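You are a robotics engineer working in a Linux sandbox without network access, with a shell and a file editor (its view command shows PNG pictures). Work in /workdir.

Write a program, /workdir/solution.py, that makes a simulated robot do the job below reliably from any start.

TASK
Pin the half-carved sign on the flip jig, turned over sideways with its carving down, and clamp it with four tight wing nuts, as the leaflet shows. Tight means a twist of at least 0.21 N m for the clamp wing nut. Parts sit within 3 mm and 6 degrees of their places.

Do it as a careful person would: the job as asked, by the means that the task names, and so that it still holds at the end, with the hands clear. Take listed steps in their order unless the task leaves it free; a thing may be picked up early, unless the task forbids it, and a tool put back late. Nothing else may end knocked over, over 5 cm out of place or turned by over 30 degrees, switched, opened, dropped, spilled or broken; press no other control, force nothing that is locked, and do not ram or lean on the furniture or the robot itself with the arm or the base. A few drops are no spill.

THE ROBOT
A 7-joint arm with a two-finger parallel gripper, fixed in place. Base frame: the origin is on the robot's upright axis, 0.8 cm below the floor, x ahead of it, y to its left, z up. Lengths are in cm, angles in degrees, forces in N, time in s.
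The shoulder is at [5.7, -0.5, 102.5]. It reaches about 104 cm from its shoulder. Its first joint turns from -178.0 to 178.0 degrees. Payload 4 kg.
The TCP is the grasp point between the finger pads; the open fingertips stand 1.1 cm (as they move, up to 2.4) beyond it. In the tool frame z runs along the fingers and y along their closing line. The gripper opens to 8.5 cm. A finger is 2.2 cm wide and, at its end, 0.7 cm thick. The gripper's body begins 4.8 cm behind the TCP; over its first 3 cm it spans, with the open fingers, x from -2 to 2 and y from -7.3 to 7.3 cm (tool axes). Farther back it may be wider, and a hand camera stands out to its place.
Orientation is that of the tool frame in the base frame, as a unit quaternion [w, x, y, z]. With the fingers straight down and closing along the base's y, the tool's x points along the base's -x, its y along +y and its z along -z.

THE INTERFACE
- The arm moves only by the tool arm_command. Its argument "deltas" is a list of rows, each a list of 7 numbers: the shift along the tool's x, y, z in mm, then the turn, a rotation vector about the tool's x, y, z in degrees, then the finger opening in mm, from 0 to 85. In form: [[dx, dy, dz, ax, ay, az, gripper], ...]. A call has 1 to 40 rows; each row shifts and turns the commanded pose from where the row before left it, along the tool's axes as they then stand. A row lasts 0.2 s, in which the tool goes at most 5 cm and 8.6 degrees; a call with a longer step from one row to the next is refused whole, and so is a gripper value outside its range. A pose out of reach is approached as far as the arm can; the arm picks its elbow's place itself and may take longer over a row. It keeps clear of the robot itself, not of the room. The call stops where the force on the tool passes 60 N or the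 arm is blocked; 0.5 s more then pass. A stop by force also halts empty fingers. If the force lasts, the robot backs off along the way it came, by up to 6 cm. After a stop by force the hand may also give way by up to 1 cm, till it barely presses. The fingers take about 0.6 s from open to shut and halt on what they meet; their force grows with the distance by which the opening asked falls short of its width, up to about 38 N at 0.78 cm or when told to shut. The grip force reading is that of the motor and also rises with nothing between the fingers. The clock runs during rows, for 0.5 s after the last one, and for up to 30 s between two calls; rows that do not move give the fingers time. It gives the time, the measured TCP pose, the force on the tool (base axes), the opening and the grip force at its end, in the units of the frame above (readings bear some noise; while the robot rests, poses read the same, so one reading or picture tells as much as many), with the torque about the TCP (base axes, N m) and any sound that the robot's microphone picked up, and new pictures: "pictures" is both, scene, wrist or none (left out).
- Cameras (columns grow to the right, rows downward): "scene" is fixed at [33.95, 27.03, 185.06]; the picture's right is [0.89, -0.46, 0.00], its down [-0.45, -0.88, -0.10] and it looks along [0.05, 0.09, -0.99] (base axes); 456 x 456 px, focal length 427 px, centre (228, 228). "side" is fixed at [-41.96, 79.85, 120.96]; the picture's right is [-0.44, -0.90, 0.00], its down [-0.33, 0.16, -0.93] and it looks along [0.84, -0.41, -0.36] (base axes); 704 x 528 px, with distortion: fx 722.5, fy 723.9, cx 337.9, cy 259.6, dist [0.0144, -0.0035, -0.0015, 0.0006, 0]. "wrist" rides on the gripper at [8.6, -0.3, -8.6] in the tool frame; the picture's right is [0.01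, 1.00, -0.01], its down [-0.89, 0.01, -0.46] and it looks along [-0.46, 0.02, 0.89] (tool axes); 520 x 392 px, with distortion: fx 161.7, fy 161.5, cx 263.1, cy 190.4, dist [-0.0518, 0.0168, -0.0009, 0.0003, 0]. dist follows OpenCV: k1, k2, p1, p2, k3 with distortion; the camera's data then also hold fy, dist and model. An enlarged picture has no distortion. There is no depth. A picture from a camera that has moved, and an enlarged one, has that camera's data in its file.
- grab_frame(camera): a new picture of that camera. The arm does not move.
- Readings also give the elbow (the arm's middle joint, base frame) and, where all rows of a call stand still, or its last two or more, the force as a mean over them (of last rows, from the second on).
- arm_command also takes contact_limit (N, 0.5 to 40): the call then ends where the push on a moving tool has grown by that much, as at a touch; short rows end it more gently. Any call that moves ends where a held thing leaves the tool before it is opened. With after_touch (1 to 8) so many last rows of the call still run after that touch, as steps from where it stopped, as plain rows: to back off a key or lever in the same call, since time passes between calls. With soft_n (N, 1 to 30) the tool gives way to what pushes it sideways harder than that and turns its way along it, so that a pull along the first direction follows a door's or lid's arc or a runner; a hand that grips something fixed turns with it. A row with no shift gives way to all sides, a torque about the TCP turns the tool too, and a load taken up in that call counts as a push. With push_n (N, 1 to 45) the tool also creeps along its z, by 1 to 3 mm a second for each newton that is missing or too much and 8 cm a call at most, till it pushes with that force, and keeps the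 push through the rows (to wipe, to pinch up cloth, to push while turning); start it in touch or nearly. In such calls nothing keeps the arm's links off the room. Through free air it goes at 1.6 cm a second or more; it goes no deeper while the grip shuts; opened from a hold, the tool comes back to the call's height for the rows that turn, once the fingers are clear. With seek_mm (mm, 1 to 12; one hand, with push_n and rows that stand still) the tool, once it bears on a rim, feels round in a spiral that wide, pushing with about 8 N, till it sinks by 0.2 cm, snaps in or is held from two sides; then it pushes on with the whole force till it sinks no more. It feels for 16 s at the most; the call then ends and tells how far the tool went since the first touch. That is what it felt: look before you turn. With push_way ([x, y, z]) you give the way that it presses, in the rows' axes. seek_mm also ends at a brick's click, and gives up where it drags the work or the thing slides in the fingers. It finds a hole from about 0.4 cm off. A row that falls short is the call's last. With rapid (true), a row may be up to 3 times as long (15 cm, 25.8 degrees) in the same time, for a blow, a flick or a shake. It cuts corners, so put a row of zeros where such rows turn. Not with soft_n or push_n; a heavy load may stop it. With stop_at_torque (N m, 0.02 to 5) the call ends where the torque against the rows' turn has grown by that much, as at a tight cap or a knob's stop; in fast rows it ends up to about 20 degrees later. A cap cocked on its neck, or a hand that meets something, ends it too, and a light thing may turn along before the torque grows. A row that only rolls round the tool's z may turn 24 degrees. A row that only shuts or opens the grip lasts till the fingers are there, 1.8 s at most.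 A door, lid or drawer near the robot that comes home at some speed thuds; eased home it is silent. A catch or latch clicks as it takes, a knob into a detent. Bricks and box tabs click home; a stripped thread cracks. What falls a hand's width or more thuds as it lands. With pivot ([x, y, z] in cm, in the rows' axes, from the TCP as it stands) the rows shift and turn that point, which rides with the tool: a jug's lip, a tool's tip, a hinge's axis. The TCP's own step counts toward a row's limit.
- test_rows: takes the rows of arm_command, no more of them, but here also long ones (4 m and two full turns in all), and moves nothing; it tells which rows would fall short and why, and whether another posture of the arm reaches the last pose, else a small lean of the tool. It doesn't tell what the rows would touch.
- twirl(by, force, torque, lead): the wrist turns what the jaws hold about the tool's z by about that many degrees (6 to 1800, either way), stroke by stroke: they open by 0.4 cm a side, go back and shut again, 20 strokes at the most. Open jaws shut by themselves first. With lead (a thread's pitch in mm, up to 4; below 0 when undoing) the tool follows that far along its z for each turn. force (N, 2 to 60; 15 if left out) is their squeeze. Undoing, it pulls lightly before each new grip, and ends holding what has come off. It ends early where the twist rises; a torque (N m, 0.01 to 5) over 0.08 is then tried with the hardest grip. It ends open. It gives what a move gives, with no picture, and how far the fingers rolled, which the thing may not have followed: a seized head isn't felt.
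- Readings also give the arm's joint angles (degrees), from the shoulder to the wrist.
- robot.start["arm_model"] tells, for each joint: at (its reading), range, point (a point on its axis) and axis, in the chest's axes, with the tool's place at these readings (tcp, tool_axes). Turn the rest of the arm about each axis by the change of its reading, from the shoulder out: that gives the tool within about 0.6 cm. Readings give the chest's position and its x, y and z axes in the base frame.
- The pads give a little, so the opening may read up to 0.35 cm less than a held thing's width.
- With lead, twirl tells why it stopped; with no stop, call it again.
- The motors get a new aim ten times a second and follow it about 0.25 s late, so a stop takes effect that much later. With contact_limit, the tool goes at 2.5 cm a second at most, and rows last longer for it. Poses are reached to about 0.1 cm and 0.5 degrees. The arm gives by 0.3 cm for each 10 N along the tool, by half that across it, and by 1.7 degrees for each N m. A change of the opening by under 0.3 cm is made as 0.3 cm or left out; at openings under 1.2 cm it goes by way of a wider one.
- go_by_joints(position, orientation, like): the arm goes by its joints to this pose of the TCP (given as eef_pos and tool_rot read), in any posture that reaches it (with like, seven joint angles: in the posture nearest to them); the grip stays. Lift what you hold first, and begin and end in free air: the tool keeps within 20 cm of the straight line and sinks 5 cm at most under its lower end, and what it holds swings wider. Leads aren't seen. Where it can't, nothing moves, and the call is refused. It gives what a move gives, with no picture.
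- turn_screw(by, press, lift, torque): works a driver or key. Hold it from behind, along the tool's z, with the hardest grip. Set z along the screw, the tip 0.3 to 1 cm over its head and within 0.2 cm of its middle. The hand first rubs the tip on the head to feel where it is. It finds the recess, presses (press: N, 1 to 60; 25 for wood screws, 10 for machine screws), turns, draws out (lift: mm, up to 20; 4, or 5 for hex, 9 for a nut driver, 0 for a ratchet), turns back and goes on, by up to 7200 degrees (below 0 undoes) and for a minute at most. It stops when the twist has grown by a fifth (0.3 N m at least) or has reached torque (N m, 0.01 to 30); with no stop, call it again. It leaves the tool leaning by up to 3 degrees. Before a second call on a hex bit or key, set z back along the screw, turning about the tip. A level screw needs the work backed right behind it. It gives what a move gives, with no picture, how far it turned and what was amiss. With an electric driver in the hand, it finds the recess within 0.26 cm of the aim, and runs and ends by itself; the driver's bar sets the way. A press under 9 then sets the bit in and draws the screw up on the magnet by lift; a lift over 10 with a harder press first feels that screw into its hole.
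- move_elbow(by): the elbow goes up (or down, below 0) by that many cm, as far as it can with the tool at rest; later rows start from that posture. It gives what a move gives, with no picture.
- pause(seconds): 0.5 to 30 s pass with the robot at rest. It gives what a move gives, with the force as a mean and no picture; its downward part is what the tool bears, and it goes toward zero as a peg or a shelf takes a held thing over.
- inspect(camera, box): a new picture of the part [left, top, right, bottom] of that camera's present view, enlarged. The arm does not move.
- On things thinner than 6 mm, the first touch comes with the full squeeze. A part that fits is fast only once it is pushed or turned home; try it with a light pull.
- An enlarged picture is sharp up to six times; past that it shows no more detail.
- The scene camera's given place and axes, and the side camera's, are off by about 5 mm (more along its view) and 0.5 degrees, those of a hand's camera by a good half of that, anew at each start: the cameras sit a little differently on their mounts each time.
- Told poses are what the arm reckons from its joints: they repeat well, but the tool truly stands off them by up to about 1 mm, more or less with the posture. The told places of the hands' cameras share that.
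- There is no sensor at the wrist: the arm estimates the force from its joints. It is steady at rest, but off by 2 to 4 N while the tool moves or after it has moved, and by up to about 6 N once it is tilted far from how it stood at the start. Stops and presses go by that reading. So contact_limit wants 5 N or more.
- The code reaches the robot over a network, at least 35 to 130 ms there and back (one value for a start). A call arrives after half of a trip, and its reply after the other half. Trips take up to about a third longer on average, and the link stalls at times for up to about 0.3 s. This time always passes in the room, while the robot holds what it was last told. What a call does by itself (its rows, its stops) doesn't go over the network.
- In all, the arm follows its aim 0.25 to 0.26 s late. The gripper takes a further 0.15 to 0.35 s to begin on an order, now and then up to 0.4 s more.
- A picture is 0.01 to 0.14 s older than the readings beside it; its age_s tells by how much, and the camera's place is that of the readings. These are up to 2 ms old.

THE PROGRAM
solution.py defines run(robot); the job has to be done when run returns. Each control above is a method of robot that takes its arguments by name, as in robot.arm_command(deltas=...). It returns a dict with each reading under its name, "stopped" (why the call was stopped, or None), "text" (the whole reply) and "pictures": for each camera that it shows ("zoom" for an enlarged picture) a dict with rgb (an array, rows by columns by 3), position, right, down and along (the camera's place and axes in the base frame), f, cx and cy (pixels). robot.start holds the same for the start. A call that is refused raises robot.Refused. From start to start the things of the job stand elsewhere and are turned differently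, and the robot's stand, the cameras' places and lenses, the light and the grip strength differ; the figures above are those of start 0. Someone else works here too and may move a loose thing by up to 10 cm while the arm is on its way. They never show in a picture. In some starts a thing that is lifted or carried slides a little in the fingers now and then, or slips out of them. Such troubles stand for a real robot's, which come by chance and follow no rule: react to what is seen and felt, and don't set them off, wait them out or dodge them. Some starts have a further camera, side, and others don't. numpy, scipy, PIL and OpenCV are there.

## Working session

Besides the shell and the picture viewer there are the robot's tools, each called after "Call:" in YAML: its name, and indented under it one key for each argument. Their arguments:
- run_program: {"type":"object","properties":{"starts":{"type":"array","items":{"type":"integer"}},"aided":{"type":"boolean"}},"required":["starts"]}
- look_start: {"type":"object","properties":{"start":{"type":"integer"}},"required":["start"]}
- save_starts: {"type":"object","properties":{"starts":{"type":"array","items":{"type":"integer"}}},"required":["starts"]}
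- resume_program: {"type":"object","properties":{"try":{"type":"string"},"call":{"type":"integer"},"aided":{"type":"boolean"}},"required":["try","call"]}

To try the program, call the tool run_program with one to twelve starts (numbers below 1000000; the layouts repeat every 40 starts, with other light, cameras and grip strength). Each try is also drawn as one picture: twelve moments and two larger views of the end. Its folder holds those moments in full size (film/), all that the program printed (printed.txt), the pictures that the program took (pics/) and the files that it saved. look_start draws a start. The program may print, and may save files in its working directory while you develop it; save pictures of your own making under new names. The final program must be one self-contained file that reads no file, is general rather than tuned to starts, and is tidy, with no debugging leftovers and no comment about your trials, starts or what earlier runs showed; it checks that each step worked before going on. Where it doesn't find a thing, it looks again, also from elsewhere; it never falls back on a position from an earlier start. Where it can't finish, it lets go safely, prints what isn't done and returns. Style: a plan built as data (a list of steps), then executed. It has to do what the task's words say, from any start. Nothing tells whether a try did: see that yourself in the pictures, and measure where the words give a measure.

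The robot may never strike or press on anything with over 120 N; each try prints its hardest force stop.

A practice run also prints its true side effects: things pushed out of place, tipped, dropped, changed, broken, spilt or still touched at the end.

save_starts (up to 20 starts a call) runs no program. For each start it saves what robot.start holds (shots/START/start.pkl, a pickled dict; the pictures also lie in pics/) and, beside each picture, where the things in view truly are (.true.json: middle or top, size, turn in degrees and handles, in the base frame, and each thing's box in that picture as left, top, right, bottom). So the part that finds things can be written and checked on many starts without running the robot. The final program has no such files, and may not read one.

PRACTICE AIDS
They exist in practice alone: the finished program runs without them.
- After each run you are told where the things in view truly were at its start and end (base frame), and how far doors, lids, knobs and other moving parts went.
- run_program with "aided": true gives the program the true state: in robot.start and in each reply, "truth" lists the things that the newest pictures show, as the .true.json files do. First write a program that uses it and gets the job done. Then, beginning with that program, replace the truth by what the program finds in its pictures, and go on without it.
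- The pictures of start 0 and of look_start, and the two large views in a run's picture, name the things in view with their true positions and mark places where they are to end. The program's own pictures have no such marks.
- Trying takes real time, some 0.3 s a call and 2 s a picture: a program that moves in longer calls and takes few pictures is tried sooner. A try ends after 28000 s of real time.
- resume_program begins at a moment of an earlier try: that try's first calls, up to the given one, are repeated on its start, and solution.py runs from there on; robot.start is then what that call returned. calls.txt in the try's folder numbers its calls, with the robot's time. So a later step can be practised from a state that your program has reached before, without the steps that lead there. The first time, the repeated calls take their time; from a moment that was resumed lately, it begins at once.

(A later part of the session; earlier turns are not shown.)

```bash
cd /workdir && for s in 8 52 11 47 2; do echo "== $s"; awk '/DROP/{f=1} f' runs/030_start$s/log.txt | grep -E "# (CHECK pin|examined|TROUBLE|STATE put)" | head -16 | sed 's/  */ /g; s/# //; s/CHECK //; s/\[ /[/g; s/ \]/]/g; s/0\.\([0-9]\)/.\1/g; s/TROUBLE.*/T/' | tr '\n' ';'; echo; done
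```

```text
== 8
[66] T;[101] pin sc=.64 tilt=.8/0 ERR [.01 .02 -.07] -28;[101] pin sc=.58 tilt=1.2/0 ERR [-7.2 5.55 -.07] -29;[108] examined [.87 .57];[108] pin sc=.73 tilt=.3/0 ERR [.01 .04 -.05] -41;[146] STATE put in pin 1;[153] examined [.03 .17];[153] pin sc=.10 tilt=4.6/0 ERR [9.09 -12.09 -.65] 171;[153] T;[188] pin sc=.51 tilt=1.0/0 ERR [16.26 -17.95 1.78] 30;[195] examined [.06 .16];[195] pin sc=.11 tilt=5.8/0 ERR [16.19 -17.67 2.34] 29;[195] T;[257] pin sc=.46 tilt=91.3/0 ERR [64.39 -13.08 -1.78] 148;[266] examined [.26 .23];[266] pin sc=.25 tilt=67.7/0 ERR [63.83 -13.36 -.9] 153;
== 52
[112] T;[172] pin sc=.46 tilt=89.2/0 ERR [47.91 -3.38 -3.58] -176;[178] examined [.09 .19];[178] pin sc=.14 tilt=85.9/0 ERR [47.82 -2.82 -3.83] 177;[178] T;[230] pin sc=.48 tilt=79.1/1 ERR [-44.23 14.29 -5.82] 141;[237] examined [0. .24];[237] pin sc=.12 tilt=81.1/1 ERR [-44.49 13.8 -6.22] 149;[237] T;[301] pin sc=.55 tilt=89.8/0 ERR [-18.68 12.48 -3.6] -145;[308] examined [.32 .63];[308] pin sc=.43 tilt=9.0/0 ERR [-18.8 12.16 -3.58] -142;[308] T;[376] pin sc=.51 tilt=88.7/0 ERR [33.5 -19.32 -3.56] -159;[382] examined [.18 .44];[382] pin sc=.31 tilt=86.4/0 ERR [33.49 -19.89 -2.7] -158;
== 11
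[121] T;[176] pin sc=.59 tilt=3.2/1 ERR [-14.17 1.16 2.68] -5;[182] examined [0. .06];[182] pin sc=.03 tilt=7.0/1 ERR [-14.07 1.66 2.63] -6;[182] T;[243] pin sc=.54 tilt=7.5/0 ERR [25.46 -53.41 -2.04] -166;[249] examined [.29 .03];[249] pin sc=.16 tilt=7.0/0 ERR [25.51 -53.63 -1.11] -164;[249] T;[312] pin sc=.48 tilt=89.9/1 ERR [-15.59 13.89 -6.09] 19;[319] examined [0. .77];[319] pin sc=.77 tilt=89.5/1 ERR [-11.26 14.93 4.01] 20;[319] T;[451] pin sc=.46 tilt=89.9/1 ERR [-3.69 -1.88 -6.09] 115;[457] examined [.43 .14];[457] pin sc=.25 tilt=93.5/1 ERR [-2.93 -1.78 -6.92] 131;
== 47
[108] T;[145] pin sc=.61 tilt=1.5/0 ERR [.75 -1.74 -1.12] 141;[151] examined [.13 .16];[151] pin sc=.15 tilt=6.9/0 ERR [.89 -1.61 -1.88] 140;[151] T;[200] pin sc=.55 tilt=.2/0 ERR [-3.43 5.49 -1.11] 141;[206] examined [.14 .01];[206] pin sc=.07 tilt=2.9/0 ERR [-3.17 5.26 -2.22] 141;[206] T;[258] pin sc=.48 tilt=89.0/1 ERR [-14.05 15.96 -5.56] -100;[265] examined [.44 .45];[265] pin sc=.45 tilt=9.0/1 ERR [-13.94 15.84 -4.26] -99;[274] T;[319] pin sc=.50 tilt=9.1/1 ERR [-17.22 28.7 -5.59] -161;[326] examined [.03 0.];[326] pin sc=.02 tilt=9.5/1 ERR [-17.82 29.3 -5.68] -163;
== 2
[110] T;[144] pin sc=.61 tilt=2.5/90 ERR [-.06 -1.74 1.7] -173;[151] examined [.78 .46];[151] pin sc=.60 tilt=89.6/90 ERR [-.2 .26 -.33] 0;[170] examined [.43 .46];[170] pin sc=.46 tilt=91.8/90 ERR [-.17 -.17 -.31] -2;[173] T;[208] pin sc=.50 tilt=1.3/90 ERR [-8.48 -3.16 .51] -74;[215] examined [.1 .05];[215] pin sc=.07 tilt=1.9/90 ERR [-8.31 -3.12 .45] -74;[215] T;[250] pin sc=.47 tilt=9.0/90 ERR [-.14 -.04 -.01] 6;[257] examined [.42 .59];[257] pin sc=.51 tilt=9.9/90 ERR [-.06 -.03 -.02] 1;[313] STATE put in pin 2;[377] examined [.93 .93];
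```

```bash
cd /workdir && wc -l src/* && cat src/50_bench.py
```

```text
    22 src/00_head.py
   212 src/10_geometry.py
    96 src/20_models.py
   262 src/30_vision.py
   252 src/40_arm.py
   317 src/50_bench.py
   349 src/60_parts.py
    99 src/65_pins.py
   314 src/70_sign.py
    71 src/75_clamps.py
   156 src/80_nuts.py
    60 src/90_plan.py
  2210 total
# ---------------------------------------------------------------- finding things

SURE = {JIG: 0.6, BOARD: 0.55, SIGN: 0.6, LEAFLET: 0.45, CLAMP: 0.6, NUT: 0.45, PIN: 0.45}

COUNT = {PIN: len(HOLES), CLAMP: len(STUDS), NUT: len(STUDS)}

USUAL_LIES = {
    CLAMP: [turn(Z, yaw) for yaw in range(0, 360, 8)],
    NUT: [turn(Z, yaw) for yaw in range(0, 180, 15)],
    PIN: [np.eye(4)] + [turn(Z, yaw) @ turn(X, 90) for yaw in range(0, 180, 6)]}
ODD_LIES = {
    CLAMP: [turn(Z, yaw) @ turn(X, pitch) @ turn(Y, roll) for yaw in range(0, 360, 8) for pitch, roll in
            ((0, 90), (0, -90), (0, 180), (22, 0), (-22, 0), (0, 40), (0, -40), (0, 135), (0, -135))],
    NUT: [turn(Z, yaw) @ turn(X, tilt) @ turn(Z, spin) for spin in range(0, 180, 30)
          for tilt in (30, 60, 85, 120, 152, 180) for yaw in range(0, 360 if tilt < 180 else 30, 15)],
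    PIN: []}


class Bench:
    """What is known of the things on the bench.

    Loose parts lie about, fitted ones are on the jig, and the held one has its pose in the tool frame.
    """

    def __init__(self, arm):
        self.arm = arm
        self.level, self.scale = arm.foot, None
        self.jig = self.board = self.leaflet = self.sign = self.stand = self.held = self.first_view = None
        self.loose, self.fitted, self.empty_spots, self.used_spots = [], {}, [], []

    @property
    def safe_height(self):
        return self.level + 16.5

    def things(self, but=None):
        known = [self.jig, self.board, self.leaflet, self.stand, self.sign, *self.loose, *self.fitted.values()]
        return [thing for thing in known if thing and thing is not but]

    def assembly(self, without=()):
        """The jig with the sign and the clamps that are on it, as one thing."""
        things = [thing for thing in (self.jig, *self.fitted.values())
                  if thing.shape in (JIG, SIGN, CLAMP) and thing not in without]
        solids = [self.jig.to_own(thing.to_base(solid)) for thing in things for solid in thing.shape.solids]
        return Thing(Shape(solids, step=0.5) if len(things) > 1 else JIG, self.jig.pose, self.scale)

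    def move_jig(self, seen):
        """Take the jig, with all that is on it, to stand where it was seen."""
        change = standing([*seen.origin[:2], self.jig.origin[2]], heading(seen.pose[:3, 0])) @ inv(self.jig.pose)
        for thing in (self.jig, *self.fitted.values()):
            thing.pose = change @ thing.pose

    def carriers(self):
        return [thing for thing in self.things() if thing.shape in (JIG, BOARD, SIGN)]

    def ground(self, spot):
        """The height of what a part would lie on at this spot."""
        column = np.array([(*spot[:2], self.level + z) for z in np.arange(0, 8, 0.04)])
        return max(column[carrier.distance(column) < 0.02, 2].max(initial=self.level) for carrier in self.carriers())

    def settled(self, part, view):
        """The part, shifted along the line of sight to each height at which it could be lying."""
        grounds = {self.ground(part.middle + 3 * toward(angle)) for angle in range(0, 360, 90)} | {self.level}
        for ground in grounds:
            middle = view.at_height(part.middle, ground + part.middle[2] - part.corners[:, 2].min())
            if any(self.ground(middle + 0.4 * toward(angle)) == ground for angle in range(0, 360, 90)):
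                yield part.at(shift(middle - part.middle) @ part.pose)

    def clearance(self, body, but=None, enough=2.0):
        """The distance of a body from the bench top and the things on it."""
        points = body.to_base(np.vstack([body.shape.points, body.shape.corners]))
        least = min(enough, points[:, 2].min() - self.level)
        for thing in self.things(but):
            near = points[norm(points - thing.middle, axis=1) < thing.radius + enough + 2]
            if len(near) and least > -0.5:
                corners = thing.corners
                least = min(least, thing.distance(near).min(), body.distance(corners[::len(corners) // 30 + 1]).min())
        return least

    def charts(self):
        """Charts of the bench: by the scene camera with the arm aside, then by the hand camera."""
        arm = self.arm
        for camera, azimuth, radius in ((arm.scene, -55, 31), (arm.wrist, 10, 52), (arm.wrist, 40, 50),
                                        (arm.wrist, 70, 52)):
            place = np.array([*(arm.shoulder + radius * toward(azimuth))[:2], self.level + 28])
            arm.travel(hand_down(place, azimuth), place[2] - 2)
            view = arm.look(camera, place - 28 * Z, 500)
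            middle = view.at_height(view.eye + view.pose[:3, 2], self.level)
            yield Chart(view, middle, 80 if camera is arm.scene else 45, 0.4)

    def search(self, name, finder, *arguments):
        for chart in self.charts():
            found = finder(chart, *arguments)
            if found:
                return found
        self.empty_spots = []
        raise Trouble(f"{name} is not to be seen")

    def find_wooden(self, chart, shape, heights, known, attitudes=(np.eye(4),)):
        """A wooden thing, wherever the chart shows warm colours apart from the known things."""
        view, clear = chart.view, chart.clear_of(known)
        scales, size = ([self.scale], 0.0) if self.scale else ([0.94, 1.0, 1.06], 0.03)
        warmth = np.maximum(chart.tone[..., 0] - chart.tone[..., 2] + 0.5, 0) * clear
        guesses = [Thing(shape, standing(view.at_height(spot, self.level + height), yaw) @ attitude, scale)
                   for spot in islice(chart.peaks(warmth, 4, 12), 5) for yaw in range(0, 180, 5)
                   for height, scale, attitude in product(heights, scales, attitudes)]
        room = slack(1, 0.3 if shape is SIGN else 0, 0, 3, size)
        found = [fit(guess, [view], room, 0.6) for guess in chart.search(guesses, 8, 10)
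                 if all(norm((guess.origin - other.middle)[:2]) > 12 for other in known)]
        if not found:
            return None
        rough = best_of(found)
        close = self.arm.look(view.camera, rough.corners, 2)
        ways = [fit_around(rough.at(rough.pose @ turn(Z, yaw) @ attitude), [close], room, 1)
                for yaw in (0, 90, 180, 270) for attitude in attitudes]
        best = best_of(ways)
        if shape is SIGN:
            best = max(ways, key=lambda sign: rate(sign, [close], SIGN.drawn))
        if shape is JIG:
            best = max((best, best.at(best.pose @ turn(Z, 180))), key=lambda jig: redness(close, jig.to_base(ARROWS)))
        return best if rate(best, [close]) > SURE[shape] else None

    def find_again(self, chart, thing):
        """A large thing that may have been shifted since it was last seen."""
        room = slack(1, 0, 0, 3)
        guesses = [thing.at(thing.pose @ turn(Z, yaw)) for yaw in range(-60, 61, 4)]
        rough = best_of(fit(guess, [chart.view], room, 0.6) for guess in [thing, *chart.search(guesses, 13, 6)])
        found = fit_around(rough, [self.arm.look(chart.view.camera, rough.corners, 2)], room, 1)
        return found if found.score > SURE[BOARD] else None

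    def find_leaflet(self, chart):
        """The leaflet on its easel, by its busy print and its outline."""
        green = chart.tone[..., 1]
        print_work = np.abs(green - cv2.GaussianBlur(green, (0, 0), 2)) * chart.clear_of([self.jig])
        spots = [chart.view.at_height(spot, self.level + LEAFLET.middle[2])
                 for spot in islice(chart.peaks(print_work, 8, 20), 3)]
        guesses = [Thing(LEAFLET, standing(spot, heading(spot) - 90 + yaw) @ shift(-LEAFLET.middle))
                   for spot in spots for yaw in range(-45, 46, 3)]
        best = best_of(fit(guess, [chart.view], slack(1, 1, 0, 3), 0.6) for guess in chart.search(guesses, 14, 6))
        return best if best.score > SURE[LEAFLET] else None

    def calibrate(self):
        """Measure the jig's size and height and the true poses of both cameras, all against each other."""
        arm, wrist, jig, rough = self.arm, self.arm.wrist, self.jig, self.jig.pose
        from_above = arm.look(arm.scene, jig.corners, 2)
        azimuth = heading(jig.origin - arm.shoulder)
        arm.grip(5.0)
        sightings = []
        for roll, out, aside, up in ((0, -2, 0, 17), (-80, 2, 3, 10), (0, 3, 0, 9), (80, -7, -3, 10)):
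            place = jig.origin + out * toward(azimuth) + aside * toward(azimuth + 90) + up * Z
            arm.travel(arm.drawn_in(hand_down(place, azimuth + roll)), place[2])
            view = arm.look(wrist, jig.to_base(box(both(7), both(12), (0, 3))), 1)
            if not sightings:
                guesses = [jig.at(shift(up * Z) @ jig.pose) for up in np.arange(-2.4, 2.5, 0.6)]
                jig = best_of(fit_around(guess, [view], slack(1, 2, 0, 2), 1)
                              for guess in [jig, *Chart(view, jig.origin, 32, 0.25).search(guesses, 7, 3)])
            sightings.append((jig, view))
            if roll == 0:
                pads = Thing(pads_shape(arm.asked_opening + 0.025), arm.pose)
                of_pads = arm.look(wrist, pads.corners, 0.7)
                of_pads.screens = []

        def try_fix(offset):
            wrist.fix = shift(offset)
            adjust([(pads, of_pads)], {wrist: wrist.doubt}, 0.25)
            return rate(pads, [of_pads]), wrist.fix

        wrist.fix = max(map(try_fix, product((-0.45, 0, 0.45), repeat=3)), key=lambda result: result[0])[1]
        views = [view for _, view in sightings]
        room = slack(1, 1, 0.1, 2, 0.03)
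        jig = fit_around(jig, views, room, 1)
        for reach in (0.4, 0.2):
            adjust([(jig, view) for view in views] + [(pads, of_pads)], {jig: room, wrist: wrist.doubt}, reach)
        if min(rate(jig, [view]) for view in views) < SURE[JIG]:
            raise Trouble("the hand camera's pictures of the jig don't agree")
        self.jig, self.scale = jig.at(swing(jig.pose[:3, 2], Z, jig.origin) @ jig.pose), jig.scale
        self.level = jig.origin[2] - JIG_HEIGHT * jig.scale
        seen = best_of(fit_around(self.jig.at(pose), [from_above], slack(2, 2, 0.3, 2), 3) for pose in (jig.pose, rough))
        arm.scene.fix = inv(from_above.told) @ self.jig.pose @ inv(seen.pose) @ from_above.pose

    def recognise(self, views, spot, shapes, span):
        """The small part that shows at a spot, however it lies."""
        first = views[0]
        chart = Chart(first, spot, span + 6, 0.1)
        sight = spot + np.outer(np.linspace(-4, 4, 25), unit(first.eye - spot))
        room = slack(0.5, 0.5 if len(views) > 1 else 0.03, 8, 10)
        found = []
        for lies, keep in ((USUAL_LIES, 4), (ODD_LIES, 14)):
            for shape in shapes:
                guesses = [Thing(shape, shift(spot) @ attitude @ shift(-shape.middle), self.scale)
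                           for attitude in lies[shape]]
                found += [fit(part, views, room, 0.25) for guess in chart.search(guesses, span, keep)
                          if guess.distance(sight).min() < 0.6 for part in self.settled(guess, first)]
            found = [part for part in found if part.score > SURE[part.shape] and has_ends(part, views)]
            if any(map(plain, found)):
                break
        return best_of(found) if found else None

    def in_reach(self, chart):
        """The cells of a chart in which loose parts are looked for."""
        way = chart.points - self.arm.shoulder
        known = [thing for thing in self.things() if thing.shape in (LEAFLET, *COUNT)]
        known += [Thing(PIN, self.jig.place((*stud, STUD_HEIGHT - PIN_LENGTH)), self.scale) for stud in STUDS]
        return (np.abs(norm(way[..., :2], axis=2) - 64) < 34) & (way[..., 1] > -0.45 * way[..., 0]) & chart.clear_of(known)

    def bright_spots(self, chart):
        """The spots that are brighter than the bench top or the wood round them."""
        bright, within = chart.tone.min(axis=2), self.in_reach(chart)
        bare = within & chart.clear_of(self.things())
        bare &= np.abs(bright - np.median(bright[bare & (norm(chart.points - self.board.origin, axis=2) < 25)])) < 0.3
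        total, weight = (cv2.GaussianBlur(layer.astype(np.float32), (0, 0), 15) for layer in (bright * bare, bare))
        ground = (total + 1e-4) / (weight + 1e-5)
        for wood in (self.board, self.jig, self.stand):
            face = cv2.erode((chart.shown & ~chart.clear_of([wood])).astype(np.uint8), np.ones((7, 7))) > 0
            if face.any():
                ground[face] = np.percentile(bright[face], 65) + 0.1
        return islice(chart.peaks(np.clip(bright - ground, 0, 0.5) * within, 0.8, 2, 0.03), 40)

    def odd_spots(self, chart):
        """The small spots that stand out from what is round them, above all those that didn't at first."""
        odd = norm(chart.tone - cv2.medianBlur(np.uint8(45 * chart.tone + 0.5), 15) / 45, axis=2)
        if self.first_view and chart.view.camera is self.arm.scene:
            change = chart.tone - Chart(self.first_view, chart.middle, (chart.count + 0.5) * chart.cell, chart.cell).tone
            odd = np.clip(norm(change - cv2.blur(change, (15, 15)), axis=2), odd / 10, odd)
        return islice(chart.peaks(np.minimum(odd, 0.4) * self.in_reach(chart), 0.6, 2.5, 0.015), 30)

    def trust(self, part):
        """A part's score, lessened where a close look has found nothing before."""
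        return part.score - 0.2 * sum(norm((part.middle - spot)[:2]) < 2.5 for spot in self.empty_spots)

    def find_parts(self, chart, spots, shapes):
        """The parts of these shapes, not known yet, that lie at these spots."""
        known, parts = [thing for thing in self.things() if thing.shape in COUNT], []
        for spot in spots:
            spot = chart.view.at_height(spot, self.ground(spot) + (0.3 if PIN in shapes else 1))
            certain = [part.shape for part in known] + [part.shape for part in parts if plain(part) or part.shape is PIN]
            missing = [shape for shape in shapes if certain.count(shape) < COUNT[shape]]
            if missing and all(part.distance(spot[None])[0] > 0.7 for part in parts):
                part = self.recognise([self.arm.look(chart.view.camera, spot, 6.5, self.things())], spot, missing, 3)
                if part and self.trust(part) > SURE[part.shape] and is_apart(part, known + parts):
                    parts.append(part)
        return parts

    def find_standing_pins(self, chart):
        """The pins that stand in the holes of the clamp board."""
        pins = []
        for (x, y), end in product(BOARD_HOLES, (1, -1)):
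            pin = Thing(PIN, self.board.place((x, end * y, -BOARD_HOLE_DEPTH)), self.scale)
            view = self.arm.look(chart.view.camera, pin.middle, 3, self.things())
            pins.append(fit_around(pin, [view], slack(0.5, 0, 1), 0.6))
        return [pin for pin in pins if self.trust(pin) > SURE[PIN]]

    def find_loose(self, chart, wanted):
        """Take stock of the loose parts anew; give those of the wanted shape."""
        def lacks(shape):
            return sum(thing.shape is shape for thing in self.things()) < COUNT[shape]

        def add(parts):
            for part in sorted(parts, key=self.trust, reverse=True):
                if lacks(part.shape) and is_apart(part, self.loose):
                    self.loose.append(part)

        if chart.view.camera is self.arm.scene:
            self.loose = []
        add(self.find_parts(chart, self.bright_spots(chart), (CLAMP, NUT)))
        pins = self.find_standing_pins(chart) if lacks(PIN) else []
        add(filter(plain, pins))
        add(pins + (self.find_parts(chart, self.odd_spots(chart), [wanted]) if lacks(wanted) else []))
        self.first_view = self.first_view or chart.view
        DEBUG('found'); CHECK(*self.loose); checkpoint(self, 'found')
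        return [part for part in self.loose if part.shape is wanted]


def plain(thing):
    """Whether a thing shows so well that no other reading of the pictures need be tried."""
    return thing.score > SURE[thing.shape] + 0.15


def is_apart(part, others):
    return all(norm((part.middle - other.middle)[:2]) > 1.5 for other in others)


def has_ends(part, views):
    """Whether what was taken for a lying pin ends where it should, unlike the long edge of something else."""
    return part.shape is not PIN or part.tilt < 45 or all(
        rate(part.at(part.pose @ shift(way * (PIN_LENGTH + 0.3) * part.scale * Z)), views) < part.score / 2 for way in (1, -1))


def redness(view, points):
    colours = view.colours(points)
    return (colours[:, 0] - 2 * colours[:, 1] + colours[:, 2]).max()


def survey(bench):
    """Find the jig, measure the cameras on it, and find the boards beside it."""
    bench.jig = bench.search("the jig", bench.find_wooden, JIG, [JIG_HEIGHT], [])
    bench.calibrate()
    bench.board = bench.search("the clamp board", bench.find_wooden, BOARD, [BOARD_HEIGHT * bench.scale], [bench.jig])
    bench.leaflet = bench.search("the leaflet", bench.find_leaflet)
    find_sign(bench)


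def find_sign(bench):
    bench.sign = bench.search("the sign", bench.find_wooden, SIGN, [STAND_HEIGHT + SIGN_HALF[2]],
                              [bench.jig, bench.board, bench.leaflet], (np.eye(4), turn(Y, 180)))
    x, y, _ = bench.sign.origin
    bench.stand = Thing(stand_shape(STAND_HEIGHT), standing((x, y, bench.level), heading(bench.leaflet.pose[:3, 0])))


def survey_again(bench):
    """Find the large things anew, and forget where the loose parts were."""
    bench.loose = []
    bench.move_jig(bench.search("the jig", bench.find_again, bench.assembly()))
    bench.board = bench.search("the clamp board", bench.find_again, bench.board)
    if SIGN not in bench.fitted:
        find_sign(bench)
```

```bash
cd /workdir && cat src/00_head.py src/10_geometry.py src/20_models.py src/30_vision.py
```

```text
"""Pin a half-carved sign on its flip jig, carving down, and clamp it with four wing nuts.

Every thing of the job has a small solid model. Things are found, and each step is checked, by
fitting the edges of these models to the pictures; the same models keep the hand clear of the
things. Lengths are in cm, angles in degrees, and a pose is a 4 x 4 matrix in the base frame.
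"""
from collections import namedtuple
from copy import copy
from functools import lru_cache
from itertools import islice, product

import cv2
import numpy as np
from scipy.linalg import block_diag
from scipy.spatial import ConvexHull
from scipy.spatial.transform import Rotation


class Trouble(Exception):
    """A step did not come out as it should."""


# ---------------------------------------------------------------- geometry

X, Y, Z = np.eye(3)
norm = np.linalg.norm
inv = np.linalg.inv


def unit(v):
    return v / (norm(v, axis=-1, keepdims=True) + 1e-12)


def wrap(angle, period=360):
    return (angle + period / 2) % period - period / 2


def heading(v):
    return np.degrees(np.arctan2(v[1], v[0]))


def toward(angle):
    return np.array([np.cos(np.radians(angle)), np.sin(np.radians(angle)), 0.0])


def angle_between(a, b):
    return np.degrees(np.arctan2(norm(np.cross(a, b)), a @ b))


def frame(rotation, origin):
    pose = np.eye(4)
    pose[:3, :3], pose[:3, 3] = rotation, origin
    return pose


def shift(v):
    return frame(np.eye(3), v)


def turn(axis, angle, about=(0, 0, 0)):
    rotation = cv2.Rodrigues(unit(np.asarray(axis, float)) * np.radians(angle))[0]
    return frame(rotation, about - rotation @ about)


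def swing(a, b, about=(0, 0, 0)):
    """The shortest turn that takes direction a to direction b."""
    return turn(np.cross(a, b), angle_between(a, b), about)


def turn_vector(a, b):
    """The turn from pose a to pose b in the axes of a, in degrees."""
    return Rotation.from_matrix(a[:3, :3].T @ b[:3, :3]).as_rotvec(degrees=True)


def between(a, b, share):
    """The pose that lies this share of the way from pose a to pose b."""
    spin = turn_vector(a, b)
    return shift(share * (b[:3, 3] - a[:3, 3])) @ a @ turn(spin, share * norm(spin))


def apply(pose, points):
    return np.asarray(points) @ pose[:3, :3].T + pose[:3, 3]


def standing(origin, yaw):
    return shift(origin) @ turn(Z, yaw)


def box(xs, ys, zs):
    return np.array(list(product(xs, ys, zs)), float)


def both(half):
    return -half, half


def arc(radius, centre, start=0, stop=360, steps=24):
    return np.array([centre + radius * toward(a) for a in np.linspace(start, stop, steps + 1)])


def lathe(profile, x=0.0, y=0.0, steps=24):
    """The corners of a round solid with this profile of (radius, height) pairs."""
    return np.vstack([arc(r, (x, y, z), steps=steps)[:-1] for r, z in profile])


def closed(points):
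    return np.vstack([points, points[:1]])


def spaced(a, b, step):
    """Evenly spaced points on the line from a to b."""
    count = max(1, round(norm(b - a) / step))
    return a + np.outer((np.arange(count) + 0.5) / count, b - a)


class Shape:
    """Convex solids, and lines drawn on their faces as (points, face normal)."""

    def __init__(self, solids, lines=(), step=0.3):
        hulls = [ConvexHull(solid) for solid in solids]
        self.solids = [hull.points[hull.vertices] for hull in hulls]
        self.planes = [np.unique(hull.equations.round(6), axis=0) for hull in hulls]
        self.corners = np.vstack(self.solids)
        self.middle = (self.corners.min(0) + self.corners.max(0)) / 2
        self.radius = norm(self.corners - self.middle, axis=1).max()
        rows = []
        for k, hull in enumerate(hulls):
            normals = hull.equations[:, :3]
            own = np.vstack([
                self.edge(*hull.points[np.intersect1d(hull.simplices[i], hull.simplices[j])],
                          normals[i], normals[j], step)
                for i, near in enumerate(hull.neighbors) for j in near
                if i < j and normals[i] @ normals[j] < 0.9999])
            rows.append(own[self.distance(own[:, :3], skip=k) > 0.005])
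        for points, normal in lines:
            rows += [self.edge(a, b, normal, normal, step) for a, b in zip(points, points[1:])]
        self.points, self.tangents, self.left, self.right, share = np.split(np.vstack(rows), [3, 6, 9, 12], 1)
        self.share = share[:, 0]
        flatness = np.sum(self.left * self.right, axis=1)
        self.drawn = flatness > 0.9999
        self.sharp = self.drawn | (flatness < 0.7)

    @staticmethod
    def edge(a, b, left, right, step):
        """Samples of an edge: point, tangent, the normals on its two sides, share of the length."""
        points = spaced(a, b, step)
        rest = np.r_[unit(b - a), left, right, np.sqrt(norm(b - a) / len(points) / step)]
        return np.hstack([points, np.tile(rest, (len(points), 1))])

    def distance(self, points, skip=None):
        nearest = np.full(len(points), np.inf)
        for k, planes in enumerate(self.planes):
            if k != skip:
                nearest = np.minimum(nearest, (points @ planes[:, :3].T + planes[:, 3]).max(axis=1))
        return nearest

    def hides(self, points, eye):
        """Which of the points lie behind a solid, as seen from the eye."""
        hidden = np.zeros(len(points), bool)
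        for planes in self.planes:
            outside = points @ planes[:, :3].T + planes[:, 3] + 0.01
            rate = planes[:, :3] @ eye + planes[:, 3] + 0.01 - outside + 1e-12
            crossing = -outside / rate
            enter = np.where(rate < 0, crossing, 0).max(axis=1, initial=0)
            hidden |= enter < np.where(rate > 0, crossing, 1).min(axis=1, initial=1)
        return hidden

    def seen_from(self, eye):
        """The numbers of the edge samples that show from the eye."""
        sight = eye - self.points
        left, right = np.sum(sight * self.left, axis=1) > 0, np.sum(sight * self.right, axis=1) > 0
        facing = np.flatnonzero((left ^ right) | (left & self.sharp))
        return facing[~self.hides(self.points[facing], eye)]


class Thing:
    """A shape at a pose and a scale, with a score of how well the pictures bear that out."""

    def __init__(self, shape, pose, scale=1.0):
        self.shape, self.pose, self.scale, self.score = shape, pose, scale, 0.0

    def at(self, pose):
        return Thing(self.shape, pose, self.scale)

    @property
    def origin(self):
        return self.pose[:3, 3]

    @property
    def middle(self):
        return self.to_base(self.shape.middle)

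    @property
    def corners(self):
        return self.to_base(self.shape.corners)

    @property
    def radius(self):
        return self.shape.radius * self.scale

    @property
    def tilt(self):
        return angle_between(self.pose[:3, 2], Z)

    def to_base(self, points):
        return apply(self.pose, np.asarray(points) * self.scale)

    def to_own(self, points):
        return (points - self.origin) @ self.pose[:3, :3] / self.scale

    def place(self, point):
        """The pose with this thing's axes at one of its points."""
        return frame(self.pose[:3, :3], self.to_base(point))

    def distance(self, points):
        return self.shape.distance(self.to_own(points)) * self.scale

    def hides(self, points, eye):
        hidden = np.zeros(len(points), bool)
        near = norm(np.cross(unit(points - eye), self.middle - eye), axis=1) < self.radius
        if near.any():
            hidden[near] = self.shape.hides(self.to_own(points[near]), self.to_own(eye))
        return hidden

    def seen_from(self, eye, screens=()):
        chosen = self.shape.seen_from(self.to_own(eye))
        for screen in screens:
            chosen = chosen[~screen.hides(self.to_base(self.shape.points[chosen]), eye)]
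        return chosen

    def edges(self, chosen):
        return self.to_base(self.shape.points[chosen]), self.shape.tangents[chosen] @ self.pose[:3, :3].T


# ---------------------------------------------------------------- models, at scale 1

JIG_HEIGHT, RISER_HEIGHT, RISER_HALF_WIDTH = 5.66, 3.66, 5.6
STUD_HEIGHT = 2.73
STUDS = [(3.8, 10.0), (-3.8, -10.0), (-3.8, 10.0), (3.8, -10.0)]
HOLES = [(0.0, 6.6), (0.0, -6.6)]
ARROWS = np.array([(x, -10.2, -RISER_HEIGHT) for x in (-8.2, -7.75, 7.75, 8.2)])
SIGN_HALF = np.array([8.0, 7.5, 0.6])
PIN_LENGTH, PIN_DEPTH = 4.0, 1.4
CLAMP_HALF_WIDTH, CLAMP_HALF_LENGTH, CLAMP_STEP, CLAMP_HEIGHT = 1.475, 3.29, 1.24, 1.95
NUT_WING, NUT_HEIGHT = 1.44, 1.28
PITCH = 0.125
BOARD_HEIGHT = 1.7
BOARD_HOLES, BOARD_HOLE_DEPTH = [(4.5, -10.5), (-4.5, -10.5)], 1.2
STAND_HEIGHT = 5.7
PAD_HALF_WIDTH = 1.1

JIG = Shape(
    [box(both(10), both(14), (-JIG_HEIGHT, -RISER_HEIGHT)), box(both(RISER_HALF_WIDTH), both(13.6), (-RISER_HEIGHT, 0))]
    + [lathe([(0.385, 0), (0.385, STUD_HEIGHT - 0.08), (0.315, STUD_HEIGHT)], x, y, 12) for x, y in STUDS],
    [(arc(0.3, (x, y, 0)), Z) for x, y in HOLES], step=0.5)

SIGN = Shape(
    [box(*map(both, SIGN_HALF))],
    [(arc(0.3, (x, y, side * 0.6), steps=16), side * Z) for x, y in HOLES for side in (1, -1)]
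    + [(closed(np.vstack([arc(5.62, (0, -0.1, 0.6), 45, 135, 12), box([-6.8], (3.87, -5.45), [0.6]),
                          box([6.8], (-5.45, 3.87), [0.6])])), Z)]
    + [(np.array([(side * x, y, -0.6) for x, y in ((0, 3), (1.5, 0.35), (0.48, 0.35), (0.48, -3), (0, -3))]), -Z)
       for side in (1, -1)], step=0.3)

PIN = Shape([lathe([(0.225, 0), (0.295, 0.2), (0.295, PIN_LENGTH - 0.2), (0.225, PIN_LENGTH)], steps=16)], step=0.1)

CLAMP = Shape(
    [box(both(CLAMP_HALF_WIDTH), both(CLAMP_HALF_LENGTH), (CLAMP_STEP, CLAMP_HEIGHT)),
     box(both(CLAMP_HALF_WIDTH), (-2.79, 2.46), (0, CLAMP_STEP))],
    [(closed(np.vstack([arc(0.44, (0, 1.69, z), 0, 180, 8), arc(0.44, (0, -1.69, z), 180, 360, 8)])), normal)
     for z, normal in ((CLAMP_HEIGHT, Z), (0, -Z))], step=0.17)

NUT = Shape(
    [lathe([(1.395, 0), (1.395, 0.16), (0.74, 0.4)]), lathe([(0.72, 0.35), (0.57, 1.15)], steps=20)]
    + [[(side * x, y, z) for y in both(0.19) for x, z in
        ((0.5, 0.3), (1.3, 0.15), (NUT_WING, 0.85), (NUT_WING, 1.1), (1.21, 1.25), (0.88, NUT_HEIGHT), (0.5, 1.0))]
       for side in (1, -1)],
    [(arc(0.39, (0, 0, 1.15), steps=16), Z), (arc(0.39, (0, 0, 0), steps=16), -Z)], step=0.14)

BOARD = Shape([box(both(10), both(13.5), (-BOARD_HEIGHT, 0))], step=0.6)

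LEAFLET = Shape([[(x, y + back, z) for x in both(21) for y, z in ((0, 0.2), (15.4, 26.5)) for back in (0, 0.1)]], step=1.0)


def stand_shape(height, width=1.0, length=1.0):
    """The board with the two battens on which the sign lies."""
    solids = [box(both(6.5), both(8.5), (0, 0.31))] + [box(both(4.5), (3.1 * end, 4.9 * end), (0.31, 1)) for end in (1, -1)]
    return Shape([solid * (width, length, height) for solid in solids], step=0.5)


def fingertip(opening):
    """How far the fingertips stand beyond the TCP."""
    return np.sqrt(5.75 ** 2 - (opening / 2 - 0.55) ** 2) - 3.3


def finger_solids(opening):
    """The pad, its backing and the links of each finger, in the tool frame."""
    inner, tip = opening / 2, fingertip(opening)
    knuckle, back = 6.1 + 0.135 * opening, -6.3 - 0.27 * opening
    outline = [(inner, tip - 3.8), (inner + 2.1, tip - 4.3), (inner + 2.5 + 0.06 * opening, tip - 4.8),
               (knuckle, back + 0.3), (knuckle, back - 0.4), (4.2, -9), (0, -9), (0, -4.8)]
    finger = [box(both(PAD_HALF_WIDTH), (inner, inner + 0.7), (tip - 3.75, tip)),
              box(both(0.75), (inner + 0.7, inner + 1.3), (tip - 4.2, tip - 0.55)),
              np.array([(x, y, z) for y, z in outline for x in both(1.45 if y > inner + 2 else 1.95)])]
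    return [solid * (1, side, 1) for solid in finger for side in (1, -1)]


@lru_cache(maxsize=None)
def hand_shape(opening):
    """The gripper with its cameras and the wrist."""
    body = [lathe([(4.0, -9.3), (4.0, -25)], steps=10), lathe([(4.0, -25), (5.6, -29), (5.6, -35)], steps=8),
            box((-4.8, 11.8), both(2.2), (-12.8, -7.8)), box((3, 8.4), both(4.7), (-18, -14))]
    return Shape(finger_solids(opening) + body, step=1.5)


@lru_cache(maxsize=None)
def fingers_shape(opening):
    return Shape(finger_solids(opening), step=1.5)


def pads_shape(opening):
    """The two finger pads in detail, as a mark for the hand camera."""
    tip, inner = fingertip(opening), opening / 2
    corner = arc(0.55, (PAD_HALF_WIDTH - 0.55, tip - 0.55, 0), 0, 90, 5)[:, :2]
    outline = [(side * x, z) for x, z in (*corner, (PAD_HALF_WIDTH, tip - 3.75)) for side in (1, -1)]
    return Shape([[(x, side * y, z) for x, z in outline for y in (inner, inner + 0.65)] for side in (1, -1)],
                 [(box([PAD_HALF_WIDTH], [side * (inner + 0.15)], (tip - 3.75, tip - 0.55)), X) for side in (1, -1)],
                 step=0.15)


# ---------------------------------------------------------------- pictures and model fitting

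class Camera:
    """A camera, with the correction of its told pose and the doubt about that pose."""

    def __init__(self, name, picture, doubt):
        self.name, self.lens, self.doubt, self.fix = name, picture, doubt, np.eye(4)

    def window(self, pose, points):
        """The box round these points in the camera's whole picture, shaped like that picture."""
        lens = self.lens
        size = np.array(lens["rgb"].shape[1::-1], float)
        seen = apply(inv(pose @ self.fix), points)
        flat = np.clip(seen[:, :2] / np.maximum(seen[:, 2:], 1), -2, 2)
        square = np.sum(flat ** 2, axis=1, keepdims=True)
        k1, k2 = lens.get("dist", (0, 0))[:2]
        pixels = np.clip(lens["f"] * flat * (1 + k1 * square + k2 * square ** 2) + (lens["cx"], lens["cy"]), 0, size)
        half = size * np.clip((np.ptp(pixels, axis=0) / size).max(), 1 / 6, 0.98) / 2
        middle = np.clip((pixels.min(0) + pixels.max(0)) / 2, half, size - half)
        return [round(float(v)) for v in (*(middle - half), *(middle + half))]


def told_pose(picture):
    axes = np.column_stack([picture["right"], picture["down"], picture["along"]])
    return frame(Rotation.from_matrix(axes).as_matrix(), picture["position"])


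def sample(image, pixels):
    pixels = pixels.astype(np.float32)
    return cv2.remap(image, pixels[..., 0], pixels[..., 1], cv2.INTER_LINEAR, borderMode=cv2.BORDER_REPLICATE)


def edge_strength(slope):
    """How surely a slope of log colour per pixel is an edge, from 0 to 1."""
    return np.clip((slope - 0.008) / 0.03, 0, 1) * (0.7 + 0.3 * np.minimum(slope / 0.2, 1))


class View:
    """A picture without distortion; screens are things that may hide others in it."""

    def __init__(self, camera, picture, screens=()):
        self.camera, self.told, self.screens = camera, told_pose(picture), list(screens)
        self.focal, self.centre = picture["f"], np.array([picture["cx"], picture["cy"]]) - 0.5
        self.tone = cv2.GaussianBlur(np.log(picture["rgb"].astype(np.float32) + 25), (0, 0), 0.8)
        self.size = np.array(self.tone.shape[1::-1])
        light = np.exp(self.tone[::3])
        self.grain = np.median(norm(light[:, 2:] - light[:, :-2], axis=2)) / 2

    @property
    def pose(self):
        return self.told @ self.camera.fix

    @property
    def eye(self):
        return self.pose[:3, 3]

    def project(self, points):
        seen = apply(inv(self.pose), points)
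        return self.focal * seen[..., :2] / np.maximum(seen[..., 2:], 0.5) + self.centre

    def shows(self, points):
        pixels = self.project(points)
        return np.all((pixels > 3) & (pixels < self.size - 4), axis=-1)

    def without_shadows(self):
        """A copy in which changes of hue count for much more than changes of brightness."""
        view = copy(self)
        view.tone = 3 * self.tone - 2.75 * self.tone.mean(axis=2, keepdims=True)
        return view

    def colours(self, points):
        return sample(self.tone, self.project(points)[None])[0]

    def at_height(self, points, height):
        """Where the lines of sight through these points pass that height."""
        return self.eye + (points - self.eye) * (height - self.eye[2]) / (points[..., 2:] - self.eye[2])

    def visible(self, thing, screened=True):
        chosen = thing.seen_from(self.eye, self.screens if screened else ())
        return chosen[self.shows(thing.edges(chosen)[0])]

    def find_edges(self, points, tangents, reach):
        """For each model edge point: its normal in the picture, and the offset along that normal
        and the strength of the likeliest picture edge within about reach cm of it."""
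        pixels = self.project(points)
        along = unit(self.project(points + 0.01 * tangents) - pixels)
        normals = along[:, ::-1] * (1, -1)
        spread = max(1.2, reach * self.focal / np.median(norm(points - self.eye, axis=1)))
        steps = np.arange(-int(2 * spread) - 3, int(2 * spread) + 4)
        line = pixels[:, None] + steps[:, None] * normals[:, None]
        strips = [sample(self.tone, line + aside * along[:, None]) for aside in (-1.5, 0, 1.5)]
        light = np.exp(sum(strips) / 3)
        rise = norm(light[:, 2:] - light[:, :-2], axis=2) / 2
        slope = (rise - self.grain) / light[:, 1:-1].mean(axis=2) - norm(strips[2] - strips[0], axis=2)[:, 1:-1] / 3
        before, here, after = rise[:, :-2], rise[:, 1:-1], rise[:, 2:]
        strength = edge_strength(slope[:, 1:-1]) * ((here >= before) & (here > after))
        offset = steps[2:-2] + np.clip((after - before) / (2 * (2 * here - before - after) + 1e-6), -0.5, 0.5)
        best = np.arange(len(points)), np.argmax(strength * np.exp(-0.5 * (offset / spread) ** 2), axis=1)
        return normals, offset[best], strength[best], spread

    def support(self, thing, reach=0.04, only=None):
        """The length of the thing's edges that the picture confirms, and the length that should show."""
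        share = thing.shape.share * (1 if only is None else only)
        chosen, least = self.visible(thing), share[self.visible(thing, screened=False)].sum() / 2
        if len(chosen) == 0:
            return 0.0, least
        _, offset, strength, spread = self.find_edges(*thing.edges(chosen), reach)
        return share[chosen] @ (strength * np.exp(-0.5 * (offset / spread) ** 2)), max(share[chosen].sum(), least)


def slack(across=0.0, up=0.0, tilt=0.0, yaw=0.0, size=0.0, axes=np.eye(4)):
    """How far a fit may take a pose: shifts along and turns about these axes, and a change of scale."""
    room = np.diag([*np.broadcast_to(across, 2), up, *np.radians([*np.broadcast_to(tilt, 2), yaw]), size])
    return block_diag(axes[:3, :3], axes[:3, :3], 1) @ room


def nudge(step):
    return frame(cv2.Rodrigues(step[3:6])[0], step[:3])


def adjust(sightings, loose, reach):
    """Fit model edges to pictures. Sightings are (thing, view) pairs; loose gives the slack of
    each thing or camera that may change; reach is how far off the edges may be at first."""
    column = {item: 7 * k for k, item in enumerate(loose)}
    room = block_diag(*loose.values())
    total = np.zeros(len(room))
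    for count, width in enumerate([*np.geomspace(reach, 0.03, 7), 0.02, 0.02]):
        if count % 3 == 0:
            visible = [view.visible(thing) for thing, view in sightings]
        matrix, vector = np.eye(len(room)), -total
        for (thing, view), chosen in zip(sightings, visible):
            if len(chosen) < 4:
                continue
            points, tangents = thing.edges(chosen)
            normals, offset, strength, spread = view.find_edges(points, tangents, width)
            seen = apply(inv(view.pose), points)
            pull = np.column_stack([normals, -np.sum(normals * seen[:, :2], axis=1) / seen[:, 2]])
            pull *= view.focal / seen[:, 2:]
            rows = np.zeros((len(points), len(room)))
            if thing in column:
                push, lever = pull @ view.pose[:3, :3].T, points - thing.origin
                rows[:, column[thing]:][:, :7] = np.column_stack([push, np.cross(lever, push), np.sum(lever * push, 1)])
            if view.camera in column:
                rows[:, column[view.camera]:][:, :6] = -np.column_stack([pull, np.cross(seen, pull)])
            rows = rows @ room
            weight = strength / (1 + (1.5 * offset / spread) ** 2) ** 2 * min(1.0, 150 / len(points))
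            matrix = matrix + rows.T @ (rows * weight[:, None])
            vector = vector + rows.T @ (weight * offset)
        change = np.linalg.solve(matrix, vector)
        total = total + change
        for item, k in column.items():
            step = (room @ change)[k:k + 7]
            if isinstance(item, Camera):
                item.fix = item.fix @ nudge(step)
            else:
                item.pose = shift(item.origin) @ nudge(step) @ shift(-item.origin) @ item.pose
                item.scale *= 1 + step[6]


def rate(thing, views, only=None):
    """The share of the thing's visible edges, or of only some of them, that the views confirm."""
    found, expected = np.sum([view.support(thing, only=only) for view in views], axis=0)
    return found / (expected + 3)


def fit(thing, views, room, reach):
    """A copy of the thing, fitted to the views and rated."""
    fitted = thing.at(thing.pose)
    adjust([(fitted, view) for view in views], {fitted: room}, reach)
    fitted.score = rate(fitted, views)
    return fitted


def best_of(things):
    return max(things, key=lambda thing: thing.score)


def fit_around(thing, views, room, span):
    """Like fit, for a thing that may be up to span from its place."""
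    offsets = [0 * Z] + [0.65 * span * toward(angle) for angle in range(0, 360, 60)]
    best = best_of(fit(thing.at(shift(offset) @ thing.pose), views, room, 0.45 * span) for offset in offsets)
    return best_of([best, fit_around(best, views, room, span / 2)]) if span > 0.7 else best


class Chart:
    """A view redrawn on a level plane, for searching it for a thing's outline."""

    DIRECTIONS = 12

    def __init__(self, view, middle, half, cell, smear=0.7):
        self.view, self.middle, self.cell, self.count = view, middle, cell, int(half / cell)
        steps = np.arange(-self.count, self.count + 1) * cell
        self.points = middle + steps[None, :, None] * X + steps[:, None, None] * Y
        blur = 0.35 * cell * view.focal / norm(middle - view.eye)
        self.tone = sample(cv2.GaussianBlur(view.tone, (0, 0), blur), view.project(self.points))
        self.shown = view.shows(self.points)
        gx, gy = (cv2.Sobel(self.tone, -1, *order, scale=1 / 8) for order in ((1, 0), (0, 1)))
        across = [norm(gx * way[1] - gy * way[0], axis=2).astype(np.float32)
                  for way in map(toward, np.arange(self.DIRECTIONS) * 180 / self.DIRECTIONS)]
        clean = [edge_strength((slope - 2.5 * across[k - self.DIRECTIONS // 2]) / 2) for k, slope in enumerate(across)]
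        self.layers = np.array([cv2.GaussianBlur(layer * self.shown, (0, 0), smear) for layer in clean])

    def flatten(self, points):
        """Chart cells (column, row) at which these points show."""
        return (self.view.at_height(points, self.middle[2]) - self.middle)[:, :2] / self.cell + self.count

    def layers_of(self, points, tangents):
        """The numbers of the layers in which edges through these points with these tangents show."""
        ways = self.flatten(points + 0.01 * tangents) - self.flatten(points)
        return np.round(heading(ways.T) * self.DIRECTIONS / 180).astype(int) % self.DIRECTIONS

    def clear_of(self, things):
        """The cells that show something other than these things."""
        clear = self.shown.astype(np.uint8)
        for thing in things:
            outline = cv2.convexHull(self.flatten(thing.corners).round().astype(np.int32))
            cv2.polylines(cv2.fillConvexPoly(clear, outline, 0), [outline], True, 0, 2)
        return clear.astype(bool)

    def peaks(self, values, blur, apart, floor=0.0):
        """The places where the values peak, highest first."""
        values = cv2.GaussianBlur(values.astype(np.float32), (0, 0), blur / self.cell)
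        while values.max() > floor:
            u, v = cv2.minMaxLoc(values)[3]
            cv2.circle(values, (u, v), round(apart / self.cell), 0, -1)
            yield self.points[v, u]

    def slide(self, thing, span):
        """A copy of the thing, slid level by up to span to where its outline matches best."""
        chosen = thing.seen_from(self.view.eye)
        lengths = np.cumsum(thing.shape.share[chosen] ** 2)
        points, tangents = thing.edges(chosen[np.searchsorted(lengths, np.linspace(0, lengths[-1], 110)[:-1])])
        cells = self.flatten(points)
        reach = int(span / self.cell)
        total = np.zeros((2 * reach + 1,) * 2, np.float32)
        for (u, v), k in zip(np.round(cells).astype(int), self.layers_of(points, tangents)):
            if reach <= min(u, v) and max(u, v) <= 2 * self.count - reach:
                total += self.layers[k][v - reach:v + reach + 1, u - reach:u + reach + 1]
        _, peak, _, (u, v) = cv2.minMaxLoc(total)
        height = (self.view.eye[2] - points[:, 2].mean()) / (self.view.eye[2] - self.middle[2])
        found = thing.at(shift(np.array([u - reach, v - reach, 0]) * self.cell * height) @ thing.pose)
        found.score = peak / len(cells)
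        return found

    def matches(self, things, offsets):
        """For each thing at each offset, how much of its outline shows where nothing screens it."""
        hand, *others = self.view.screens
        clear = self.clear_of(others) & ~hand.hides(self.points.reshape(-1, 3), self.view.eye).reshape(self.shown.shape)
        evidence = (self.layers - 0.1) * cv2.erode(clear.astype(np.uint8), np.ones((7, 7)), borderValue=0)
        totals = []
        for thing in things:
            points, tangents = thing.edges(thing.seen_from(self.view.eye))
            cells = self.flatten((points + offsets[:, None]).reshape(-1, 3)).round().astype(int)
            u, v = cells.clip(0, 2 * self.count).T.reshape(2, len(offsets), -1)
            totals.append(evidence[self.layers_of(points, tangents), v, u].sum(axis=1))
        return np.array(totals)

    def search(self, guesses, span, keep):
        """The best matches among the guesses, each slid to its best place."""
        return sorted((self.slide(guess, span) for guess in guesses), key=lambda thing: -thing.score)[:keep]
```

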